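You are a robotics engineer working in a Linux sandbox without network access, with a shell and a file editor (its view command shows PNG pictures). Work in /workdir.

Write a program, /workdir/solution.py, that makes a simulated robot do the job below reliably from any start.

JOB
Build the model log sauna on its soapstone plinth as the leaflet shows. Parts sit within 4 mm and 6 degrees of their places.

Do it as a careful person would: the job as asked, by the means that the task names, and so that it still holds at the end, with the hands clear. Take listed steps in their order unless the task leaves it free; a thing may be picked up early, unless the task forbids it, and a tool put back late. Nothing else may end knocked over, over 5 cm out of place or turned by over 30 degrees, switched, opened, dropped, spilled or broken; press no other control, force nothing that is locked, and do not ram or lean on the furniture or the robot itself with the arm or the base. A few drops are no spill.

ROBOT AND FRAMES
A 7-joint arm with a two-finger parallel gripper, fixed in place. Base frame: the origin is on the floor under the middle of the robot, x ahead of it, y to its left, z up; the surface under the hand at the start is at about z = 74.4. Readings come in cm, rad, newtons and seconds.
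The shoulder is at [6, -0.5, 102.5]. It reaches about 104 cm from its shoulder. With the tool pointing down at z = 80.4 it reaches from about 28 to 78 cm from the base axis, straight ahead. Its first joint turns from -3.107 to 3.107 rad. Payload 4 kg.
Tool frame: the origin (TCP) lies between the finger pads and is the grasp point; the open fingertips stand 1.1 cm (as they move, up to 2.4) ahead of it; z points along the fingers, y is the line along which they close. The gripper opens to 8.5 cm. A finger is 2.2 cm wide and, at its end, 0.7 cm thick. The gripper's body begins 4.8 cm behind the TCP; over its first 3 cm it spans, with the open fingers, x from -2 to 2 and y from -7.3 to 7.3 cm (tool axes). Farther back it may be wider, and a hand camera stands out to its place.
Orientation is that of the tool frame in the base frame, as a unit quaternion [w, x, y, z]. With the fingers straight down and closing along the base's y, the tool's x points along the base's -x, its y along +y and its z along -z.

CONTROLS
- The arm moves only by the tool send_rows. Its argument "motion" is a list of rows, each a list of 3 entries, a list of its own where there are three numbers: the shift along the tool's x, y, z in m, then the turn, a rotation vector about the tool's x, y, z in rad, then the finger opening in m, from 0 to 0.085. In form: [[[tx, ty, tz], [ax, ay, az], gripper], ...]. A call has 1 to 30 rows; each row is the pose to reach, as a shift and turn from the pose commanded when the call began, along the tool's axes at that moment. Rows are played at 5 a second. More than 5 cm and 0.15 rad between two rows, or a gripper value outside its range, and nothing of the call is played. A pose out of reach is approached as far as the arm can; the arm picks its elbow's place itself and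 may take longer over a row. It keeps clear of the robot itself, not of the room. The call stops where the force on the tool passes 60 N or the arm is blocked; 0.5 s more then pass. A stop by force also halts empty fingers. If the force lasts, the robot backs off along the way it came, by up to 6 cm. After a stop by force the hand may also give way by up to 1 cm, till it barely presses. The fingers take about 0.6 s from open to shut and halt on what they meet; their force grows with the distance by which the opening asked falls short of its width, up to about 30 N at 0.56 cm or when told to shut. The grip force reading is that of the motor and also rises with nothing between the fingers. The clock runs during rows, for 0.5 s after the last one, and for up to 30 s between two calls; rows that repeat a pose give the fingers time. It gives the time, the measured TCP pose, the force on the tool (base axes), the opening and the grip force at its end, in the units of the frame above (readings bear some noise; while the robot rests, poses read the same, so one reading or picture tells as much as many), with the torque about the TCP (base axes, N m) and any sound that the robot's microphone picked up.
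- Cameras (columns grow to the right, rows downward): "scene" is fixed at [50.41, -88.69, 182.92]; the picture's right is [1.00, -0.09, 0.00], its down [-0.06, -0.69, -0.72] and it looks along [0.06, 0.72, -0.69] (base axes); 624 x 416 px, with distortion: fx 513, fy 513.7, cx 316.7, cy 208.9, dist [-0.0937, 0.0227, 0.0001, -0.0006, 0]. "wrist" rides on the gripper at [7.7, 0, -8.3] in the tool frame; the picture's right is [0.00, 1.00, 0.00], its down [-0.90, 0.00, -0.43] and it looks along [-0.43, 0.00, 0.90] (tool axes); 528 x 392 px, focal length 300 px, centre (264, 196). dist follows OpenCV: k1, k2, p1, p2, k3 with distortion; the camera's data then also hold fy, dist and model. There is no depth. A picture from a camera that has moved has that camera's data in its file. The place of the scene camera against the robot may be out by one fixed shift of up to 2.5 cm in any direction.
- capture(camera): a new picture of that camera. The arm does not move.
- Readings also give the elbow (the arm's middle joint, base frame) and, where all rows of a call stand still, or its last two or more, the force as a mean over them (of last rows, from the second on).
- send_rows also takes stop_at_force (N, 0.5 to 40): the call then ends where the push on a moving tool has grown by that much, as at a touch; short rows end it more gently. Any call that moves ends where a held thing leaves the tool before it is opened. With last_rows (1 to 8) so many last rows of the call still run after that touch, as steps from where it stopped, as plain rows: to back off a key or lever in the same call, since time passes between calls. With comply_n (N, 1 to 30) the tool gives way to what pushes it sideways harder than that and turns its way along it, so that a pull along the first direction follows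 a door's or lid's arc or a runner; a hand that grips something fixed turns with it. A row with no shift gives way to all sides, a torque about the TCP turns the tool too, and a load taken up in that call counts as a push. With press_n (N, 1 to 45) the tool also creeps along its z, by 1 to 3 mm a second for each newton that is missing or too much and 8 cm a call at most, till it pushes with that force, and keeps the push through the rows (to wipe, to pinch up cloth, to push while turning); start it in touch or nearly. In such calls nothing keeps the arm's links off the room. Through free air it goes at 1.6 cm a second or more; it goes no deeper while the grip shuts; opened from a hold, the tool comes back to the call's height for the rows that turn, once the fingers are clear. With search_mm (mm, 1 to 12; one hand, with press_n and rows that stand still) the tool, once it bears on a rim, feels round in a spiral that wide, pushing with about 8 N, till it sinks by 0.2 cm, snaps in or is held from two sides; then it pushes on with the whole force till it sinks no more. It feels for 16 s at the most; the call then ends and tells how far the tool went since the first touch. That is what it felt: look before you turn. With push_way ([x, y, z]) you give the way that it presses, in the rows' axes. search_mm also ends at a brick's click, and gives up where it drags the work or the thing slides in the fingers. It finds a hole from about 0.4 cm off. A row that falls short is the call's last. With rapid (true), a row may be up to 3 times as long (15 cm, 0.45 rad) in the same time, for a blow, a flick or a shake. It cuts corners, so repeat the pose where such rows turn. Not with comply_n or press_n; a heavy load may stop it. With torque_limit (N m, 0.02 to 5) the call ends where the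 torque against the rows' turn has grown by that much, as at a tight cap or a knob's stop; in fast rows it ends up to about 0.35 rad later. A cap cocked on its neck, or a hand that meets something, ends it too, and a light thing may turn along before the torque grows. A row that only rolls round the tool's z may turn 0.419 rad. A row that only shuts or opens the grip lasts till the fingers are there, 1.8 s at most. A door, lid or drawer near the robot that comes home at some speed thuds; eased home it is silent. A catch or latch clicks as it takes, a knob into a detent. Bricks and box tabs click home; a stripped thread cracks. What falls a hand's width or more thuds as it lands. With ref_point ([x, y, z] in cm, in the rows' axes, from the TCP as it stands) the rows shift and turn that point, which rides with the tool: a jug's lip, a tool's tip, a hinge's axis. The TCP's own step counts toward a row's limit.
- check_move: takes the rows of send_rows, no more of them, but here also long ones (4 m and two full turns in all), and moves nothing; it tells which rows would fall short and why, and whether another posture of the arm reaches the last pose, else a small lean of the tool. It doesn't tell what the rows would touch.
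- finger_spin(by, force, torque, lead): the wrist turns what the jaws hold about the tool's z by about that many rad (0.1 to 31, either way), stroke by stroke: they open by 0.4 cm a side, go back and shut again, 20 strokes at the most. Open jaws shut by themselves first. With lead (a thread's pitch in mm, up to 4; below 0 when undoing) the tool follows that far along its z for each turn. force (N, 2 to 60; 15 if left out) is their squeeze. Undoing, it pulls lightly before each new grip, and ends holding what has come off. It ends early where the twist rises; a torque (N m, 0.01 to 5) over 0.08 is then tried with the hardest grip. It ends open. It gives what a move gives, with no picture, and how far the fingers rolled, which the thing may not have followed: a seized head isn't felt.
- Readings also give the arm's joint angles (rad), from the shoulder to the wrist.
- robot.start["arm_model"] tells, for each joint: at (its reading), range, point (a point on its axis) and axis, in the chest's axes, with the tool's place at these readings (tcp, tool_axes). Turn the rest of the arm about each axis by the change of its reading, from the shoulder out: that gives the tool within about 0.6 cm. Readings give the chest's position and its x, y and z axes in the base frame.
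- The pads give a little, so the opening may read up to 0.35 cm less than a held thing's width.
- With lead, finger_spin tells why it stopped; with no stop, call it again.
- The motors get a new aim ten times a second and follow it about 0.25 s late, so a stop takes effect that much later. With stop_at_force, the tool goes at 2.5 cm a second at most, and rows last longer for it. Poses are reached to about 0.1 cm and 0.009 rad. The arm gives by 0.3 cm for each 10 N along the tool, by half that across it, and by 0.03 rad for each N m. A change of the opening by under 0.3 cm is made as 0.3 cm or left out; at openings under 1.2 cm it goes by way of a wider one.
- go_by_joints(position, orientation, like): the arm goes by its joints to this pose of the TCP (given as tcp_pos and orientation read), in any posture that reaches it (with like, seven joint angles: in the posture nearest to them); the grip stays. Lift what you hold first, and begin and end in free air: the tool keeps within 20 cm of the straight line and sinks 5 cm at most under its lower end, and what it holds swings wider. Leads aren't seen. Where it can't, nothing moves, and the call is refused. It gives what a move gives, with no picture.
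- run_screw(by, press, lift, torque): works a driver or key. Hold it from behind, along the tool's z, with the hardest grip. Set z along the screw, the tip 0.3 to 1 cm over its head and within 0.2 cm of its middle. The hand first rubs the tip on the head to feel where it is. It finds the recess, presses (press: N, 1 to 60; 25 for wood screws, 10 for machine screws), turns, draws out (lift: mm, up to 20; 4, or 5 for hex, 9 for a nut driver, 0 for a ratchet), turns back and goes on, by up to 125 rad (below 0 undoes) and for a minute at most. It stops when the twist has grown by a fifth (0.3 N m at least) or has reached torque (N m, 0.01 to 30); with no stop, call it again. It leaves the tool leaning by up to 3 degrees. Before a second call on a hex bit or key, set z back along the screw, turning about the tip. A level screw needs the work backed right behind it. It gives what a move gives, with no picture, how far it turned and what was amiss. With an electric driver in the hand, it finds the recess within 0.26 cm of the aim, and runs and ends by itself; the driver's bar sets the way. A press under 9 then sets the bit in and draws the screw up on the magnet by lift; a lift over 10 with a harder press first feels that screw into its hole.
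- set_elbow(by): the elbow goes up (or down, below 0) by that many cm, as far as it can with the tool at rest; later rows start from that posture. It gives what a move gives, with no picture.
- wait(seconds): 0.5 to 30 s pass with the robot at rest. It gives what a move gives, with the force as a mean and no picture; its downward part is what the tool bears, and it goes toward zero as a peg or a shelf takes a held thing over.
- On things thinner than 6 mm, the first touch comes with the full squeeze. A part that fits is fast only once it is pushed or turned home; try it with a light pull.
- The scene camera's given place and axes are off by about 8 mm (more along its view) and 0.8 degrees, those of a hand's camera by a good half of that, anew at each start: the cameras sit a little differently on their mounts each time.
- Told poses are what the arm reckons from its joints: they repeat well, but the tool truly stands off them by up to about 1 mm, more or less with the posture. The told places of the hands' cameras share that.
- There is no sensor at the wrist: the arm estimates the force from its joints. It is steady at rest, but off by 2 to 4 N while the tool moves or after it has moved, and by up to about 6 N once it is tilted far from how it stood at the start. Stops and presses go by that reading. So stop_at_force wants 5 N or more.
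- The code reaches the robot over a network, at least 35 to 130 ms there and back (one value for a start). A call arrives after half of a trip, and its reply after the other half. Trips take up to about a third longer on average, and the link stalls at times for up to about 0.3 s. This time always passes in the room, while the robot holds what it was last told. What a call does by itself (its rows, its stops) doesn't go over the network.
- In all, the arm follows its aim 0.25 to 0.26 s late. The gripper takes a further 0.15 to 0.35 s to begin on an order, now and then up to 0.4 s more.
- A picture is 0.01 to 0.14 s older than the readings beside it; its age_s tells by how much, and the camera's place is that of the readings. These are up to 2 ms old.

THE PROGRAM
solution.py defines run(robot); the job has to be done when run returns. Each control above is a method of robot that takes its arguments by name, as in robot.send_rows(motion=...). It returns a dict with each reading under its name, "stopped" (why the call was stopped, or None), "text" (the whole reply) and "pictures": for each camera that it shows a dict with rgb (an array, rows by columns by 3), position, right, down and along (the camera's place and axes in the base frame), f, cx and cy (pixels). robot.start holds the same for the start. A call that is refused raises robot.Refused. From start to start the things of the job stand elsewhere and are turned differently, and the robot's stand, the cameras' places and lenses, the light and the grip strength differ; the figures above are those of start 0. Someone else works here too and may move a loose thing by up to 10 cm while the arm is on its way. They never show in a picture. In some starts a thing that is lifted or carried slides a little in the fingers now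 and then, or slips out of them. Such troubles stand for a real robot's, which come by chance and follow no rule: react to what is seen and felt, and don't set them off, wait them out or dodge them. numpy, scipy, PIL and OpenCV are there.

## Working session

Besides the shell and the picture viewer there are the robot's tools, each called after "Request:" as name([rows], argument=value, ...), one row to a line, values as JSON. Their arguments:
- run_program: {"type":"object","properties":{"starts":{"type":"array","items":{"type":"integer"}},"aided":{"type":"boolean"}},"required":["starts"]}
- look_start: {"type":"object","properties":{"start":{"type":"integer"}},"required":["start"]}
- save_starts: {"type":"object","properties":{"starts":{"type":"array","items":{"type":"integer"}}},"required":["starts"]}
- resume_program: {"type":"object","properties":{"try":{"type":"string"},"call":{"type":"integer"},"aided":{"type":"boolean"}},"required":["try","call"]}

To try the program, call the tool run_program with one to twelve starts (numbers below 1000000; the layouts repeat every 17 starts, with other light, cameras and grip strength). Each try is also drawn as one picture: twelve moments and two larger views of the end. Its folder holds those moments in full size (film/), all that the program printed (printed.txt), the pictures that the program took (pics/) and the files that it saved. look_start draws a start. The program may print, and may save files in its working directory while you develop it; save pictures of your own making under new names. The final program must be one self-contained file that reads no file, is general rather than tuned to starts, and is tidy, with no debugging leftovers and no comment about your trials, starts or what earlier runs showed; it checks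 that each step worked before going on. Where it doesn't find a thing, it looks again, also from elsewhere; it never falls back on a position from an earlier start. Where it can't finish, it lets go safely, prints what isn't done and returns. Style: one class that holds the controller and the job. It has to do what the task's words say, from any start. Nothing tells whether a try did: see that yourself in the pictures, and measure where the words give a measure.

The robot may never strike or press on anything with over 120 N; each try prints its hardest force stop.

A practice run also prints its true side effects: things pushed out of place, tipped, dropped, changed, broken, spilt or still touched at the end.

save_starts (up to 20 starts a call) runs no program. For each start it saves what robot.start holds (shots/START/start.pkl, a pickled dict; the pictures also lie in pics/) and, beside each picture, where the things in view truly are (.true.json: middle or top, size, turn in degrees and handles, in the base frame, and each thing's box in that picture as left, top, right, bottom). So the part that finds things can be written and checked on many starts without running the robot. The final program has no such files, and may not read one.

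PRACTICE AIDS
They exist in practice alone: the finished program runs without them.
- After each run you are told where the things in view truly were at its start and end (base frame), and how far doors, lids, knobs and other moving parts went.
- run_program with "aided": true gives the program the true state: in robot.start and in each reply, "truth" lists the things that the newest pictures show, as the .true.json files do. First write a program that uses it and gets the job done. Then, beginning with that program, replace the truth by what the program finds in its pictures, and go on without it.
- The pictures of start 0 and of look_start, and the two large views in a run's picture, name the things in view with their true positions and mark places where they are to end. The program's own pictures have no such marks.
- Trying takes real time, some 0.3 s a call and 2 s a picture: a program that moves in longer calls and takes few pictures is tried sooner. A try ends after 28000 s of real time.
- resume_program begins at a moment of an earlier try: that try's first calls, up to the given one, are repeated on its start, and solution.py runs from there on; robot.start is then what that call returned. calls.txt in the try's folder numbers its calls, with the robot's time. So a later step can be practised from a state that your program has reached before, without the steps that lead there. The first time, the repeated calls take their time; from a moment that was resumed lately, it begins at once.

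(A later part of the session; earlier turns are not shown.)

Request:
run_program(starts=[111,112,113,114,115,116,117,118], aided=true)

```text
start 111: the program ran to its end; ended at 67 s after 36 calls; force stops 0; side effects: none; picture: runs/007_start111/film.png
truly, at the start (base frame, cm): soapstone plinth middle [50.7, 33.0, 75.9], turned -48.0 degrees; short log middle [6.7, 56.8, 75.8], turned 152.0 degrees; short log middle [29.2, 35.0, 75.8], turned -44.0 degrees; short log middle [13.3, 59.6, 75.8], turned 143.0 degrees; short log middle [29.5, 40.7, 75.8], turned -46.0 degrees; short log middle [16.2, 44.0, 75.8], turned -47.0 degrees; short log middle [31.8, 44.2, 75.8], turned -48.0 degrees; long log middle [28.4, 57.1, 75.8], turned -44.0 degrees; long log middle [28.9, 62.8, 75.8], turned -50.0 degrees; long log middle [26.0, 74.8, 75.8], turned 125.0 degrees; long log middle [48.4, 69.5, 75.8], turned 115.0 degrees; stub log middle [48.1, 54.7, 75.8], turned 37.0 degrees; stub log middle [47.0, 17.2, 75.8], turned -174.0 degrees; stub log middle [54.0, 53.5, 75.8], turned 60.0 degrees; stub log middle [61.7, 45.6, 75.8], turned -97.0 degrees; log gable middle [68.6, 9.1, 77.5], turned 133.0 degrees
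truly, at the end (base frame, cm): soapstone plinth middle [50.7, 33.0, 75.9], turned -48.0 degrees; short log middle [6.7, 56.8, 75.8], turned 152.0 degrees; short log middle [29.2, 35.0, 75.8], turned -44.0 degrees; short log middle [13.3, 59.6, 75.8], turned 143.0 degrees; short log middle [29.5, 40.7, 75.8], turned -46.0 degrees; short log middle [16.2, 44.0, 75.8], turned -47.0 degrees; short log middle [31.8, 44.2, 75.8], turned -48.0 degrees; long log middle [28.4, 57.1, 75.8], turned -44.0 degrees; long log middle [28.9, 62.8, 75.8], turned -50.0 degrees; long log middle [26.0, 74.8, 75.8], turned 125.0 degrees; long log middle [48.4, 69.5, 75.8], turned 115.0 degrees; stub log middle [48.1, 54.7, 75.8], turned 37.0 degrees; stub log middle [47.0, 17.2, 75.8], turned -174.0 degrees; stub log middle [54.0, 53.5, 75.8], turned 60.0 degrees; stub log middle [61.7, 45.6, 75.8], turned -97.0 degrees; log gable middle [68.6, 9.1, 77.5], turned 133.0 degrees

start 112: the program ran to its end; ended at 66 s after 37 calls; force stops 0; side effects: none; picture: runs/007_start112/film.png
truly, at the start (base frame, cm): soapstone plinth middle [53.9, 25.9, 75.5], turned -43.0 degrees; short log middle [9.1, 47.3, 75.5], turned 123.0 degrees; short log middle [33.7, 22.1, 75.5], turned 135.0 degrees; short log middle [15.5, 49.9, 75.5], turned -51.0 degrees; short log middle [28.7, 35.5, 75.5], turned -37.0 degrees; short log middle [21.7, 50.1, 75.5], turned -45.0 degrees; short log middle [69.0, 33.6, 75.5], turned 131.0 degrees; long log middle [28.7, 49.6, 75.5], turned -39.0 degrees; long log middle [34.2, 52.9, 75.5], turned -48.0 degrees; long log middle [36.1, 57.3, 75.5], turned -43.0 degrees; long log middle [42.4, 60.8, 75.5], turned 141.0 degrees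; stub log middle [39.3, 34.8, 75.5], turned 135.0 degrees; stub log middle [44.3, 39.3, 75.5], turned -36.0 degrees; stub log middle [49.6, 48.8, 75.5], turned 48.0 degrees; stub log middle [65.3, 30.7, 75.5], turned 126.0 degrees; log gable middle [74.2, -4.6, 77.1], turned -139.0 degrees
truly, at the end (base frame, cm): soapstone plinth middle [53.9, 25.9, 75.5], turned -43.0 degrees; short log middle [9.1, 47.3, 75.5], turned 123.0 degrees; short log middle [33.7, 22.1, 75.5], turned 135.0 degrees; short log middle [15.5, 49.9, 75.5], turned -51.0 degrees; short log middle [28.7, 35.5, 75.5], turned -37.0 degrees; short log middle [21.7, 50.1, 75.5], turned -45.0 degrees; short log middle [69.0, 33.6, 75.5], turned 131.0 degrees; long log middle [28.7, 49.6, 75.5], turned -39.0 degrees; long log middle [34.2, 52.9, 75.5], turned -48.0 degrees; long log middle [36.1, 57.3, 75.5], turned -43.0 degrees; long log middle [42.4, 60.8, 75.5], turned 141.0 degrees; stub log middle [39.3, 34.8, 75.5], turned 135.0 degrees; stub log middle [44.3, 39.3, 75.5], turned -36.0 degrees; stub log middle [49.6, 48.8, 75.5], turned 48.0 degrees; stub log middle [65.3, 30.7, 75.5], turned 126.0 degrees; log gable middle [74.2, -4.6, 77.1], turned -139.0 degrees

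start 113: the program ran to its end; ended at 65 s after 36 calls; force stops 0; side effects: none; picture: runs/007_start113/film.png
truly, at the start (base frame, cm): soapstone plinth middle [35.0, 41.2, 74.9], turned 33.0 degrees; short log middle [-13.2, 55.2, 74.8], turned -51.0 degrees; short log middle [4.2, 42.7, 74.8], turned -40.0 degrees; short log middle [-4.5, 56.2, 74.8], turned -34.0 degrees; short log middle [8.4, 44.8, 74.8], turned -42.0 degrees; short log middle [-1.4, 60.1, 74.8], turned -47.0 degrees; short log middle [11.8, 47.0, 74.8], turned -40.0 degrees; long log middle [4.1, 62.2, 74.8], turned -46.0 degrees; long log middle [5.4, 68.5, 74.8], turned -39.0 degrees; long log middle [8.4, 72.7, 74.8], turned -42.0 degrees; long log middle [25.6, 77.1, 74.8], turned 67.0 degrees; stub log middle [25.2, 56.4, 74.8], turned -52.0 degrees; stub log middle [28.8, 62.7, 74.8], turned 175.0 degrees; stub log middle [20.0, 30.5, 74.8], turned -176.0 degrees; stub log middle [14.1, 79.0, 74.8], turned 10.0 degrees; log gable middle [31.2, 20.2, 76.5], turned -65.0 degrees
truly, at the end (base frame, cm): soapstone plinth middle [35.0, 41.2, 74.9], turned 33.0 degrees; short log middle [-13.2, 55.2, 74.8], turned -51.0 degrees; short log middle [4.2, 42.7, 74.8], turned -40.0 degrees; short log middle [-4.5, 56.2, 74.8], turned -34.0 degrees; short log middle [8.4, 44.8, 74.8], turned -42.0 degrees; short log middle [-1.4, 60.1, 74.8], turned -47.0 degrees; short log middle [11.8, 47.0, 74.8], turned -40.0 degrees; long log middle [4.1, 62.2, 74.8], turned -46.0 degrees; long log middle [5.4, 68.5, 74.8], turned -39.0 degrees; long log middle [8.4, 72.7, 74.8], turned -42.0 degrees; long log middle [25.6, 77.1, 74.8], turned 67.0 degrees; stub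 log middle [25.2, 56.4, 74.8], turned -52.0 degrees; stub log middle [28.8, 62.7, 74.8], turned 175.0 degrees; stub log middle [20.0, 30.5, 74.8], turned -176.0 degrees; stub log middle [14.1, 79.0, 74.8], turned 10.0 degrees; log gable middle [31.2, 20.2, 76.5], turned -65.0 degrees

start 114: the program ran to its end; ended at 68 s after 36 calls; force stops 0; side effects: none; picture: runs/007_start114/film.png
truly, at the start (base frame, cm): soapstone plinth middle [46.4, 36.2, 75.1], turned -39.0 degrees; short log middle [5.6, 51.4, 75.0], turned -40.0 degrees; short log middle [22.2, 37.8, 75.0], turned -36.0 degrees; short log middle [10.9, 53.0, 75.0], turned -39.0 degrees; short log middle [37.1, 54.1, 75.0], turned -125.0 degrees; short log middle [10.5, 60.0, 75.0], turned -55.0 degrees; short log middle [41.7, 19.3, 75.0], turned -41.0 degrees; long log middle [20.0, 58.5, 75.0], turned -39.0 degrees; long log middle [23.9, 60.3, 75.0], turned -39.0 degrees; long log middle [25.8, 63.3, 75.0], turned -41.0 degrees; long log middle [35.5, 79.8, 75.0], turned 52.0 degrees; stub log middle [29.1, 42.4, 75.0], turned -65.0 degrees; stub log middle [33.6, 29.8, 75.0], turned 16.0 degrees; stub log middle [49.9, 50.8, 75.0], turned 168.0 degrees; stub log middle [62.8, 42.4, 75.0], turned -150.0 degrees; log gable middle [75.8, 3.6, 76.7], turned 142.0 degrees
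truly, at the end (base frame, cm): soapstone plinth middle [46.4, 36.2, 75.1], turned -39.0 degrees; short log middle [5.6, 51.4, 75.0], turned -40.0 degrees; short log middle [22.2, 37.8, 75.0], turned -36.0 degrees; short log middle [10.9, 53.0, 75.0], turned -39.0 degrees; short log middle [37.1, 54.1, 75.0], turned -125.0 degrees; short log middle [10.5, 60.0, 75.0], turned -55.0 degrees; short log middle [41.7, 19.3, 75.0], turned -41.0 degrees; long log middle [20.0, 58.5, 75.0], turned -39.0 degrees; long log middle [23.9, 60.3, 75.0], turned -39.0 degrees; long log middle [25.8, 63.3, 75.0], turned -41.0 degrees; long log middle [35.5, 79.8, 75.0], turned 52.0 degrees; stub log middle [29.1, 42.4, 75.0], turned -65.0 degrees; stub log middle [33.6, 29.8, 75.0], turned 16.0 degrees; stub log middle [49.9, 50.8, 75.0], turned 168.0 degrees; stub log middle [62.8, 42.4, 75.0], turned -150.0 degrees; log gable middle [75.8, 3.6, 76.7], turned 142.0 degrees

start 115: the program ran to its end; ended at 65 s after 36 calls; force stops 0; side effects: none; picture: runs/007_start115/film.png
truly, at the start (base frame, cm): soapstone plinth middle [49.1, 28.0, 76.2], turned -50.0 degrees; short log middle [7.4, 56.3, 76.1], turned 120.0 degrees; short log middle [28.2, 46.5, 76.1], turned -47.0 degrees; short log middle [20.7, 69.6, 76.1], turned -148.0 degrees; short log middle [38.9, 17.8, 76.1], turned -47.0 degrees; short log middle [41.4, 71.4, 76.1], turned 141.0 degrees; short log middle [24.8, 37.4, 76.1], turned 97.0 degrees; long log middle [26.3, 56.6, 76.1], turned -45.0 degrees; long log middle [29.6, 59.3, 76.1], turned -50.0 degrees; long log middle [34.2, 63.0, 76.1], turned -55.0 degrees; long log middle [36.2, 67.2, 76.1], turned -52.0 degrees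; stub log middle [39.9, 44.9, 76.1], turned -44.0 degrees; stub log middle [43.6, 51.6, 76.1], turned -172.0 degrees; stub log middle [15.3, 54.6, 76.1], turned -54.0 degrees; stub log middle [54.4, 45.7, 76.1], turned 66.0 degrees; log gable middle [58.6, 9.6, 77.8], turned -79.0 degrees
truly, at the end (base frame, cm): soapstone plinth middle [49.1, 28.0, 76.2], turned -50.0 degrees; short log middle [7.4, 56.3, 76.1], turned 120.0 degrees; short log middle [28.2, 46.5, 76.1], turned -47.0 degrees; short log middle [20.7, 69.6, 76.1], turned -148.0 degrees; short log middle [38.9, 17.8, 76.1], turned -47.0 degrees; short log middle [41.4, 71.4, 76.1], turned 141.0 degrees; short log middle [24.8, 37.4, 76.1], turned 97.0 degrees; long log middle [26.3, 56.6, 76.1], turned -45.0 degrees; long log middle [29.6, 59.3, 76.1], turned -50.0 degrees; long log middle [34.2, 63.0, 76.1], turned -55.0 degrees; long log middle [36.2, 67.2, 76.1], turned -52.0 degrees; stub log middle [39.9, 44.9, 76.1], turned -44.0 degrees; stub log middle [43.6, 51.6, 76.1], turned -172.0 degrees; stub log middle [15.3, 54.6, 76.1], turned -54.0 degrees; stub log middle [54.4, 45.7, 76.1], turned 66.0 degrees; log gable middle [58.6, 9.6, 77.8], turned -79.0 degrees

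start 116: the program ran to its end; ended at 65 s after 36 calls; force stops 0; side effects: none; picture: runs/007_start116/film.png
truly, at the start (base frame, cm): soapstone plinth middle [54.0, 29.7, 74.3], turned -48.0 degrees; short log middle [13.7, 52.0, 74.3], turned 140.0 degrees; short log middle [25.3, 38.8, 74.3], turned -35.0 degrees; short log middle [20.5, 52.2, 74.3], turned 136.0 degrees; short log middle [32.9, 38.6, 74.3], turned -45.0 degrees; short log middle [23.5, 54.9, 74.3], turned -44.0 degrees; short log middle [37.1, 28.3, 74.3], turned -45.0 degrees; long log middle [23.7, 61.5, 74.3], turned 128.0 degrees; long log middle [31.8, 60.6, 74.3], turned -46.0 degrees; long log middle [38.4, 60.5, 74.3], turned -40.0 degrees; long log middle [40.8, 65.8, 74.3], turned -46.0 degrees; stub log middle [64.2, 37.9, 74.3], turned 166.0 degrees; stub log middle [39.8, 41.4, 74.3], turned 29.0 degrees; stub log middle [50.6, 51.4, 74.3], turned 68.0 degrees; stub log middle [41.7, 77.3, 74.3], turned 27.0 degrees; log gable middle [64.6, 11.9, 75.9], turned -40.0 degrees
truly, at the end (base frame, cm): soapstone plinth middle [54.0, 29.7, 74.3], turned -48.0 degrees; short log middle [13.7, 52.0, 74.3], turned 140.0 degrees; short log middle [25.3, 38.8, 74.3], turned -35.0 degrees; short log middle [20.5, 52.2, 74.3], turned 136.0 degrees; short log middle [32.9, 38.6, 74.3], turned -45.0 degrees; short log middle [23.5, 54.9, 74.3], turned -44.0 degrees; short log middle [37.1, 28.3, 74.3], turned -45.0 degrees; long log middle [23.7, 61.5, 74.3], turned 128.0 degrees; long log middle [31.8, 60.6, 74.3], turned -46.0 degrees; long log middle [38.4, 60.5, 74.3], turned -40.0 degrees; long log middle [40.8, 65.8, 74.3], turned -46.0 degrees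; stub log middle [64.2, 37.9, 74.3], turned 166.0 degrees; stub log middle [39.8, 41.4, 74.3], turned 29.0 degrees; stub log middle [50.6, 51.4, 74.3], turned 68.0 degrees; stub log middle [41.7, 77.3, 74.3], turned 27.0 degrees; log gable middle [64.6, 11.9, 75.9], turned -40.0 degrees

start 117: the program ran to its end; ended at 69 s after 36 calls; force stops 0; side effects: none; picture: runs/007_start117/film.png
truly, at the start (base frame, cm): soapstone plinth middle [40.2, 35.6, 75.9], turned -38.0 degrees; short log middle [-3.7, 63.0, 75.8], turned -134.0 degrees; short log middle [16.5, 35.1, 75.8], turned -45.0 degrees; short log middle [0.1, 51.1, 75.8], turned -51.0 degrees; short log middle [15.3, 43.6, 75.8], turned -46.0 degrees; short log middle [4.8, 57.5, 75.8], turned -27.0 degrees; short log middle [22.0, 44.6, 75.8], turned -36.0 degrees; long log middle [25.0, 76.8, 75.8], turned 145.0 degrees; long log middle [21.9, 54.4, 75.8], turned -52.0 degrees; long log middle [21.3, 62.8, 75.8], turned 137.0 degrees; long log middle [20.5, 71.4, 75.8], turned -33.0 degrees; stub log middle [35.3, 21.7, 75.8], turned -27.0 degrees; stub log middle [26.1, 27.5, 75.8], turned -26.0 degrees; stub log middle [50.7, 51.2, 75.8], turned 151.0 degrees; stub log middle [53.7, 30.3, 75.8], turned 53.0 degrees; log gable middle [50.0, 15.9, 77.5], turned 135.0 degrees
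truly, at the end (base frame, cm): soapstone plinth middle [40.2, 35.6, 75.9], turned -38.0 degrees; short log middle [-3.7, 63.0, 75.8], turned -134.0 degrees; short log middle [16.5, 35.1, 75.8], turned -45.0 degrees; short log middle [0.1, 51.1, 75.8], turned -51.0 degrees; short log middle [15.3, 43.6, 75.8], turned -46.0 degrees; short log middle [4.8, 57.5, 75.8], turned -27.0 degrees; short log middle [22.0, 44.6, 75.8], turned -36.0 degrees; long log middle [21.9, 54.4, 75.8], turned -52.0 degrees; long log middle [21.3, 62.8, 75.8], turned 137.0 degrees; long log middle [20.5, 71.4, 75.8], turned -33.0 degrees; stub log middle [35.3, 21.7, 75.8], turned -27.0 degrees; stub log middle [26.1, 27.5, 75.8], turned -26.0 degrees; stub log middle [50.7, 51.2, 75.8], turned 151.0 degrees; stub log middle [53.7, 30.3, 75.8], turned 53.0 degrees; log gable middle [50.0, 15.9, 77.5], turned 135.0 degrees; log gable middle [52.4, 5.3, 77.5], turned 137.0 degrees

start 118: the program ran to its end; ended at 68 s after 36 calls; force stops 0; side effects: none; picture: runs/007_start118/film.png
truly, at the start (base frame, cm): soapstone plinth middle [55.3, 27.1, 74.7], turned -45.0 degrees; short log middle [18.0, 41.0, 74.6], turned 154.0 degrees; short log middle [31.1, 29.3, 74.6], turned -49.0 degrees; short log middle [17.0, 50.5, 74.6], turned -37.0 degrees; short log middle [32.8, 33.7, 74.6], turned -44.0 degrees; short log middle [24.0, 49.1, 74.6], turned -44.0 degrees; short log middle [36.3, 35.5, 74.6], turned -47.0 degrees; long log middle [31.1, 48.7, 74.6], turned -39.0 degrees; long log middle [30.6, 57.7, 74.6], turned -49.0 degrees; long log middle [35.8, 59.9, 74.6], turned -41.0 degrees; long log middle [39.6, 73.1, 74.6], turned -74.0 degrees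; stub log middle [30.8, 23.7, 74.6], turned -47.0 degrees; stub log middle [45.0, 40.9, 74.6], turned -73.0 degrees; stub log middle [54.0, 65.7, 74.6], turned 177.0 degrees; stub log middle [49.6, 44.4, 74.6], turned 135.0 degrees; log gable middle [43.0, 19.0, 76.3], turned -42.0 degrees
truly, at the end (base frame, cm): soapstone plinth middle [55.3, 27.1, 74.7], turned -45.0 degrees; short log middle [18.0, 41.0, 74.6], turned 154.0 degrees; short log middle [31.1, 29.3, 74.6], turned -49.0 degrees; short log middle [17.0, 50.5, 74.6], turned -37.0 degrees; short log middle [32.8, 33.7, 74.6], turned -44.0 degrees; short log middle [24.0, 49.1, 74.6], turned -44.0 degrees; short log middle [36.3, 35.5, 74.6], turned -47.0 degrees; long log middle [31.1, 48.7, 74.6], turned -39.0 degrees; long log middle [30.6, 57.7, 74.6], turned -49.0 degrees; long log middle [35.8, 59.9, 74.6], turned -41.0 degrees; long log middle [39.6, 73.1, 74.6], turned -74.0 degrees; stub log middle [30.8, 23.7, 74.6], turned -47.0 degrees; stub log middle [45.0, 40.9, 74.6], turned -73.0 degrees; stub log middle [54.0, 65.7, 74.6], turned 177.0 degrees; stub log middle [49.6, 44.4, 74.6], turned 135.0 degrees; log gable middle [43.0, 19.0, 76.3], turned -42.0 degrees
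```

```bash
cd /workdir && ls && cat src/a_core.py
```

```text
base.py
dims.json
geofit.py
mont.py
pics
runs
shots
solution.py
src
start0
tools.py
top.py
v
import functools
import itertools
from types import SimpleNamespace

import cv2
import numpy as np
from scipy import ndimage
from scipy.spatial import ConvexHull
from scipy.spatial.transform import Rotation

# ---------------------------------------------------------------- poses


def pose(at=(0, 0, 0), turn=(0, 0, 0)):
    """4 x 4 pose from a position and a rotation vector or matrix."""
    T = np.eye(4)
    T[:3, :3] = turn if np.ndim(turn) == 2 else cv2.Rodrigues(np.array(turn, float))[0]
    T[:3, 3] = at
    return T


def spin(axis, degrees):
    return pose(turn=np.eye(3)["xyz".index(axis)] * np.radians(degrees))


def inv(T):
    return pose(-T[:3, :3].T @ T[:3, 3], T[:3, :3].T)


def apply(T, points):
    return np.asarray(points, float) @ T[:3, :3].T + T[:3, 3]


def raised(T, by):
    return pose((0, 0, by)) @ T


def rotvec(R):
    return Rotation.from_matrix(R[:3, :3]).as_rotvec()


def heading(T):
    return np.degrees(np.arctan2(T[1, 0], T[0, 0]))


def apart(A, B):
    """Distance (cm) and angle (degrees) between two poses."""
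    return np.linalg.norm(A[:3, 3] - B[:3, 3]), np.degrees(np.linalg.norm(rotvec(inv(A) @ B)))


def between(A, B, share):
    turn = pose(turn=rotvec(inv(A) @ B) * share)[:3, :3]
    return pose(A[:3, 3] + (B[:3, 3] - A[:3, 3]) * share, A[:3, :3] @ turn)


# ---------------------------------------------------------------- solids made of convex pieces


def box(x, y, z):
    """Corners of a box; each side is a (low, high) pair or a half width."""
    return np.array(list(itertools.product(*[s if np.ndim(s) else (-s, s) for s in (x, y, z)])), float)


def face_planes(pieces):
    """The planes of each piece, padded to one length with planes that exclude nothing."""
    sets = [np.unique(ConvexHull(v).equations.round(5) + 0.0, axis=0) for v in pieces]
    planes = np.tile([0, 0, 0, -1e3], (len(sets), max(map(len, sets)), 1))
    for row, found in zip(planes, sets):
        row[:len(found)] = found
    return planes.astype(np.float32)


def plane_heights(planes, points):
    flat = planes.reshape(-1, 4)
    return (np.float32(points) @ flat[:, :3].T + flat[:, 3]).reshape(-1, *planes.shape[:2])


def distance(planes, points):
    """Lower bound on the distance of points from a solid, below 0 inside."""
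    return plane_heights(planes, points).max(2).min(1)


def ray_entries(planes, eye, points):
    """For the rays eye -> point, the share of the way at which each piece is entered (inf: missed)."""
    start = plane_heights(planes, [eye])
    slope = plane_heights(planes, points) - start
    with np.errstate(divide="ignore", invalid="ignore"):
        cross = -start / slope
    enter = np.where(slope < 0, cross, 0).max(2)
    leave = np.where(slope >= 0, cross, np.inf).min(2)
    return np.where((enter < leave) & (leave > 0), enter, np.inf)


def creases(vertices):
    """The edges of a convex piece: two corner indices and the normals of the two faces."""
    hull = ConvexHull(vertices)
    for a, others in enumerate(hull.neighbors):
        for b in others:
            if a < b and hull.equations[a, :3] @ hull.equations[b, :3] < 0.97:
                i, j = sorted(set(hull.simplices[a]) & set(hull.simplices[b]))
                yield i, j, hull.equations[a, :3], hull.equations[b, :3]


def edge_samples(pieces, planes, spacing=0.25):
    """Points on the edges that show on the outside of a solid: place, direction, two normals, piece."""
    rows = []
    for index, v in enumerate(pieces):
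        for i, j, n1, n2 in creases(v):
            length = np.linalg.norm(v[j] - v[i])
            if length < 0.45:
                continue
            count = int(round(min(length, 2 * np.sqrt(length)) / spacing))
            share = (np.arange(count) + 0.75) / (count + 0.5)
            way = (v[j] - v[i]) / length
            at = v[i] + share[:, None] * (v[j] - v[i])
            bare, walled = [], []
            for n, other in ((n1, n2), (n2, n1)):
                out = other - n * (other @ n)
                out *= 0.03 / np.linalg.norm(out)
                bare.append(distance(planes, at + 0.02 * n - out) > 0)
                walled.append(distance(planes, at + 0.02 * n + out) < 0)
            shows = bare[0] & bare[1] | bare[0] & walled[0] | bare[1] & walled[1]
            rows += [np.r_[p, way, n1, n2, index, i, j, s] for p, s in zip(at[shows], share[shows])]
    return np.array(rows)
```

```bash
cd /workdir && cat src/b_kit.py && cat src/d_arm.py
```

```text
def solid(pieces, colour=None, turns=2, flips=False):
    """A rigid shape. It looks the same after 1 / turns of a turn about z and, with flips, upside down."""
    planes = face_planes(pieces)
    corners = np.vstack(pieces)
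    wire = np.vstack([np.linspace(v[i], v[j], 2 + int(np.linalg.norm(v[j] - v[i]) / 0.6))
                      for v in pieces for i, j, _, _ in creases(v)])
    same = [spin("z", 360 * k / turns) @ spin("x", 180 * f) for f in range(1 + flips) for k in range(turns)]
    return SimpleNamespace(pieces=pieces, planes=planes, corners=corners, low=corners.min(0), high=corners.max(0),
                           wire=np.unique(wire.round(3), axis=0), colour=colour, same=same,
                           edges=edge_samples(pieces, planes) if colour else None)


def room_between(a, A, b, B, cap):
    """Free room between the solid a at A and the solid b at B, told up to cap; below 0 they overlap."""
    room = cap
    for first, second, T in ((a, b, inv(B) @ A), (b, a, inv(A) @ B)):
        points = apply(T, first.wire)
        near = points[((points > second.low - cap) & (points < second.high + cap)).all(1)]
        if len(near):
            room = min(room, float(distance(second.planes, near).min()))
    return room


# ---------------------------------------------------------------- the kit (cm; origin under a part's middle)

FLOOR = 1.4                 # top of the plinth's slab
WALL_X, WALL_Y = 6.8, 4.5   # the walls' middle planes, from the middle of the house
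COURSE = 1.3                # rise from one layer of logs to the next
NOTCH = 0.98                # half the width of a notch
HEARTH = (2.8, 0.8)         # middle of the red frame that takes the stove
SOCKET_FLOOR = 6.87         # where the chimney stands, over the roof's eaves


def log_pieces(x0, x1, notches, half=False):
    """A chamfered log with notches above and below, or the upper half of one."""
    top = 1.27 if half else 2.5
    cuts = [x0] + [x + s * NOTCH for x in notches for s in (-1, 1)] + [x1]
    pieces = [box((x - NOTCH, x + NOTCH), 0.9, (0 if half else 0.6, top - 0.6)) for x in notches]
    for a, b in zip(cuts[::2], cuts[1::2]):
        pieces.append(np.vstack([box((a, b), 0.9, (0 if half else 0.29, top - 0.29)),
                                 box((a + 0.1, b - 0.1), 0.6, (top,) if half else (0, top))]))
    return pieces


def frame_pieces(outer, inner, z):
    return [box(outer, (inner, outer), z) * (1, s, 1) for s in (1, -1)] + \
           [box((inner, outer), inner, z) * (s, 1, 1) for s in (1, -1)]


def kit_shapes():
    front = log_pieces(-9.5, -2.29, [-WALL_X], True) + log_pieces(2.29, 9.5, [WALL_X], True)
    plinth = [box(10.76, (-8.44, 7.95), (0, FLOOR)), box(1.75, (-8, -6.33), (FLOOR, FLOOR + 0.39))]
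    plinth += [v + (0, WALL_Y, FLOOR) for v in log_pieces(-9.5, 9.5, [-WALL_X, WALL_X], True)]
    plinth += [v + (0, -WALL_Y, FLOOR) for v in front]
    plinth += [v + (*HEARTH, FLOOR) for v in frame_pieces(1.81, 1.52, (0, 0.6))]

    flange = np.vstack([box((1.6, 2.9), (0.98, 1.33), (0.4, 6.04)), box((1.6, 2.9), (1.1, 1.33), (0, 6.44))])
    door = [box(1.6, 0.6, (0, 6.42))] + [box((1.6, 2.2), 0.98, (0, 6.42)) * (s, 1, 1) for s in (1, -1)]
    door += [flange * (s, t, 1) for s in (1, -1) for t in (1, -1)]

    cuts = [-7, -WALL_Y - NOTCH, -WALL_Y + NOTCH, WALL_Y - NOTCH, WALL_Y + NOTCH, 7]
    gable = [np.vstack([box(7, 0.9, (0.6, 1.67)), box((0,), 0.9, (5.86,))])]
    gable += [np.vstack([box((a, b), 0.9, (0.29, 0.6)), box((a + 0.1, b - 0.1), 0.6, (0,))])
              for a, b in zip(cuts[::2], cuts[1::2])]

    slope = np.vstack([box(10, (7.91,), (0,)), box(10, (0,), (4.85,))])
    roof = [np.vstack([slope, slope + (0, 0.31, 0.52)]) * (1, s, 1) for s in (1, -1)]
    roof += [box(10, 0.78, (4.9, SOCKET_FLOOR)), box(1.48, 1.48, (4.3, SOCKET_FLOOR))]
    roof += frame_pieces(1.48, 1.2, (SOCKET_FLOOR, 7.85))

    board = np.vstack([box(19.5, (-7, -6.6), (0,)), box(19.5, (7, 7.4), (26,))])
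    return {
        "plinth": solid(plinth, "stone", turns=1),
        "leaflet": solid([board, box(19.5, (-6.6, 9), (0, 0.3))], "stone", turns=1),
        "long log": solid(log_pieces(-9.5, 9.5, [-WALL_X, WALL_X]), "wood", flips=True),
        "short log": solid(log_pieces(-7, 7, [-WALL_Y, WALL_Y]), "wood", flips=True),
        "stub log": solid(log_pieces(-3.6, 3.6, [0.9]), "wood", turns=1, flips=True),
        "gable": solid(gable, "wood"),
        "roof": solid(roof, "dark"),
        "door": solid(door, "paint"),
        "stove": solid([box(1.37, 1.37, (0, 3.29))], "dark", turns=4),
        "chimney": solid([box(1.07, 1.07, (0, 4)), box(1.32, 1.32, (4, 4.45))], "dark", turns=4),
    }


SHAPES = kit_shapes()


def leaflet_steps():
    """The leaflet's parts in its order: step number, kind, and pose on the plinth."""
    def layer(k):
        return FLOOR + COURSE * k - 1.25

    def ends(step, kind, k):
        return [(step, kind, pose((s * WALL_X, 0, layer(k))) @ spin("z", 90)) for s in (-1, 1)]

    def sides(step, k):
        return [(step, "stub log", pose((-5.9, -WALL_Y, layer(k))) @ spin("z", 180)),
                (step, "stub log", pose((5.9, -WALL_Y, layer(k)))),
                (step, "long log", pose((0, WALL_Y, layer(k))))]

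    eaves = layer(7) + 5.86 - 4.85
    return [(2, "stove", pose((*HEARTH, FLOOR))), (2, "door", pose((0, -WALL_Y, FLOOR))),
            *ends(3, "short log", 1), *sides(4, 2), *ends(5, "short log", 3), *sides(6, 4),
            *ends(7, "short log", 5), *[(8, "long log", pose((0, s * WALL_Y, layer(6)))) for s in (1, -1)],
            *ends(9, "gable", 7), (10, "roof", pose((0, 0, eaves))),
            (11, "chimney", pose((0, 0, eaves + SOCKET_FLOOR)))]


# ---------------------------------------------------------------- the hand (cm, tool frame)

MOUNT = pose((7.7, 0, -8.28), np.array([[0, 1, 0], [-0.9027, 0, -0.4303], [-0.4303, 0, 0.9027]]).T)


def fingertip(gap):
    """How far the fingertips stand ahead of the TCP at this opening."""
    return 1.1 + 5.715 * (np.sqrt(1 - (gap / 11.43 - 0.103) ** 2) - 0.768)


@functools.lru_cache(maxsize=None)
def hand_shape(gap):
    """Pads, fingers and links (the pieces that the hand's camera sees), then body, camera and wrist."""
    y, z = gap / 2, fingertip(gap)
    pad = box(1.1, (y, y + 0.72), (z - 3.8, z))
    finger = np.vstack([box(0.8, (y + 0.6, y + 1.35), (z - 0.5,)), box(0.8, (y + 0.6, y + 1.6), (z - 2.4,)),
                        box(0.8, (y + 0.6, y + 2.2), (z - 4,))])
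    knuckle = np.vstack([box(1.95, (y + 0.1, y + 1.5), (z - 3.9,)), box(1.95, (0.4, 2.2), (-8,))])
    link = np.vstack([box(1.4, (y + 1, y + 3.4), (z - 4.2,)), box(1.4, (3.5, 7.3), (-8,))])
    pieces = [v * (1, s, 1) for v in (pad, finger, knuckle, link) for s in (1, -1)]
    return solid(pieces + [box(3.8, 4.4, (-14, -7.5)), box((3, 10.5), 4.6, (-14, -7.2)),
                           box((-7.5, 9), 4.8, (-20, -11.5)), box(4.8, 4.8, (-35, -20))])


# ---------------------------------------------------------------- controller and job

class SaunaBuilder:
    """Finds the kit with the hand's camera and builds the sauna, part by part."""

    def __init__(self, robot):
        self.robot = robot
        self.note(robot.start)
        model = robot.start["arm_model"]
        joints = np.array(model["point"] + [model["tcp"]]) + robot.start["chest position"]
        self.shoulder = np.r_[joints[0, :2], joints[1, 2]]
        self.upper_arm, self.forearm, self.hand_length = np.linalg.norm(np.diff(joints[1::2], axis=0), axis=1)
        self.span = self.upper_arm + self.forearm - 1.1
        self.limits = np.array(model["range"])
        self.grip = min(self.gap, 8.5)      # the opening last asked for
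        self.mount_error = np.eye(4)        # of the hand's camera, found by calibrate()
        self.table = 74.4                   # nominal until calibrate() has measured it
        self.mat = None                     # outline of the green mat
        self.plinth = None
        self.loose = []                     # what is known to lie on the mat
        self.built = []                     # what sits on the plinth
        self.held = None                    # the part in the fingers

    # ------------------------------------------------------------ arm

    def note(self, reply):
        w, x, y, z = reply["orientation"]
        self.tool = pose(reply["tcp_pos"], Rotation.from_quat([x, y, z, w]).as_matrix())
        self.gap = reply["finger_gap"]
        self.reply = reply

    def wrist(self, T):
        return T[:3, 3] - T[:3, 2] * self.hand_length - self.shoulder

    def joints_for(self, T, margin=0.2):
        """The elbow-up posture for a tool pose, or None where the arm can't take it with ease."""
        w, a, b = self.wrist(T), self.upper_arm, self.forearm
        d = np.linalg.norm(w)
        if not 30 < d <= self.span + 0.3 * (margin < 0.2):
            return None
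        base = np.arctan2(w[1], w[0])
        elbow = np.arccos((d * d - a * a - b * b) / (2 * a * b))
        lift = np.arccos(w[2] / d) - np.arctan2(b * np.sin(elbow), a + b * np.cos(elbow))
        R = inv(pose(turn=(0, 0, base)) @ pose(turn=(0, lift + elbow, 0))) @ T
        q = np.array([base, lift, 0, elbow, -np.arctan2(R[1, 2], R[0, 2]), np.arccos(np.clip(R[2, 2], -1, 1)),
                      np.arctan2(R[2, 1], R[2, 0])])
        easy = q[5] > margin and abs(q[4]) < 2.2 - margin
        return q if easy and np.all((q > self.limits[:, 0] + margin) & (q < self.limits[:, 1] - margin)) else None

    def drawn_in(self, T, radius=np.inf):
        """T, shifted level toward the shoulder till the wrist is within reach and within that radius."""
        w = self.wrist(T)
        out = np.hypot(w[0], w[1])
        excess = max(0, out - min(radius, np.sqrt((self.span - 0.05) ** 2 - w[2] ** 2)))
        return pose((*(-w[:2] * excess / out), 0)) @ T

    def bearing(self, point):
        return np.degrees(np.arctan2(*(np.asarray(point)[:2] - self.shoulder[:2])[::-1]))

    @staticmethod
    def line(A, B, step=3.0):
        length, angle = apart(A, B)
        count = int(max(length / step, angle / 7)) + 1
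        return [between(A, B, (i + 1) / count) for i in range(count)]

    def swing(self, A, B):
        """Poses from A to B round the robot's axis, the hand rolling the way that its last joint allows."""
        def parameters(T):
            w = self.wrist(T)
            base = np.arctan2(w[1], w[0])
            R = pose(turn=(0, 0, -base)) @ T
            tilt = np.cross((0, 0, -1), R[:3, 2])
            tilt *= np.arccos(np.clip(-R[2, 2], -1, 1)) / max(np.linalg.norm(tilt), 1e-9)
            return np.array([base, np.hypot(w[0], w[1]), T[2, 3], *tilt[:2], heading(pose(turn=-tilt) @ R)])

        def tool(base, out, z, tilt_x, tilt_y, roll):
            T = pose(turn=(0, 0, base)) @ pose((out, 0, 0), (tilt_x, tilt_y, 0)) @ spin("z", roll) @ spin("x", 180)
            T[:3, 3] = *(self.shoulder + T[:3, 3] + T[:3, 2] * self.hand_length)[:2], z
            return self.drawn_in(T)

        a, b = parameters(A), parameters(B)
        rough = [tool(*v) for v in np.linspace(a, b, 9)]
        length, angle = 8 * np.max([apart(p, q) for p, q in zip(rough, rough[1:])], axis=0)
        time = np.linspace(0, 1, int(max(length / 3.2, angle / 5.8)) + 3)[1:-1]
        return [tool(*(a + (b - a) * s)) for s in time - 0.06 * np.sin(2 * np.pi * time)] + [B]

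    def play(self, path, **options):
        """Sends the tool through these poses. False where the robot stopped it on the way."""
        for first in range(0, len(path), 30):
            back = inv(self.tool)
            rows = [[(T[:3, 3] / 100).tolist(), rotvec(T).tolist(), self.grip / 100]
                    for T in (back @ T for T in path[first:first + 30])]
            self.note(self.robot.send_rows(motion=rows, **options))
            if self.reply["stopped"]:
                return False
        return True

    def move(self, T, step=3.0, **options):
        return self.play(self.line(self.tool, T, step), **options)

        self.grip = float(np.clip(opening, 0, 8.5))
        self.play([self.tool] * 2)

    def jump(self, T):
        """Goes by the joints, which also puts the elbow back on top."""
        x, y, z, w = Rotation.from_matrix(T[:3, :3]).as_quat().tolist()
        self.note(self.robot.go_by_joints(position=T[:3, 3].tolist(), orientation=[w, x, y, z],
                                          like=self.joints_for(T, 0.05).tolist()))

    @staticmethod
    def aimed(target, side, lean, way):
        """Tool pose whose camera, on that side (degrees) of the hand, faces the target from so far."""
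        T = spin("z", side) @ spin("x", 180) @ spin("y", lean)
        T[:3, 3] = np.asarray(target) - apply(T @ MOUNT, (0, 0, way))
        return T
```

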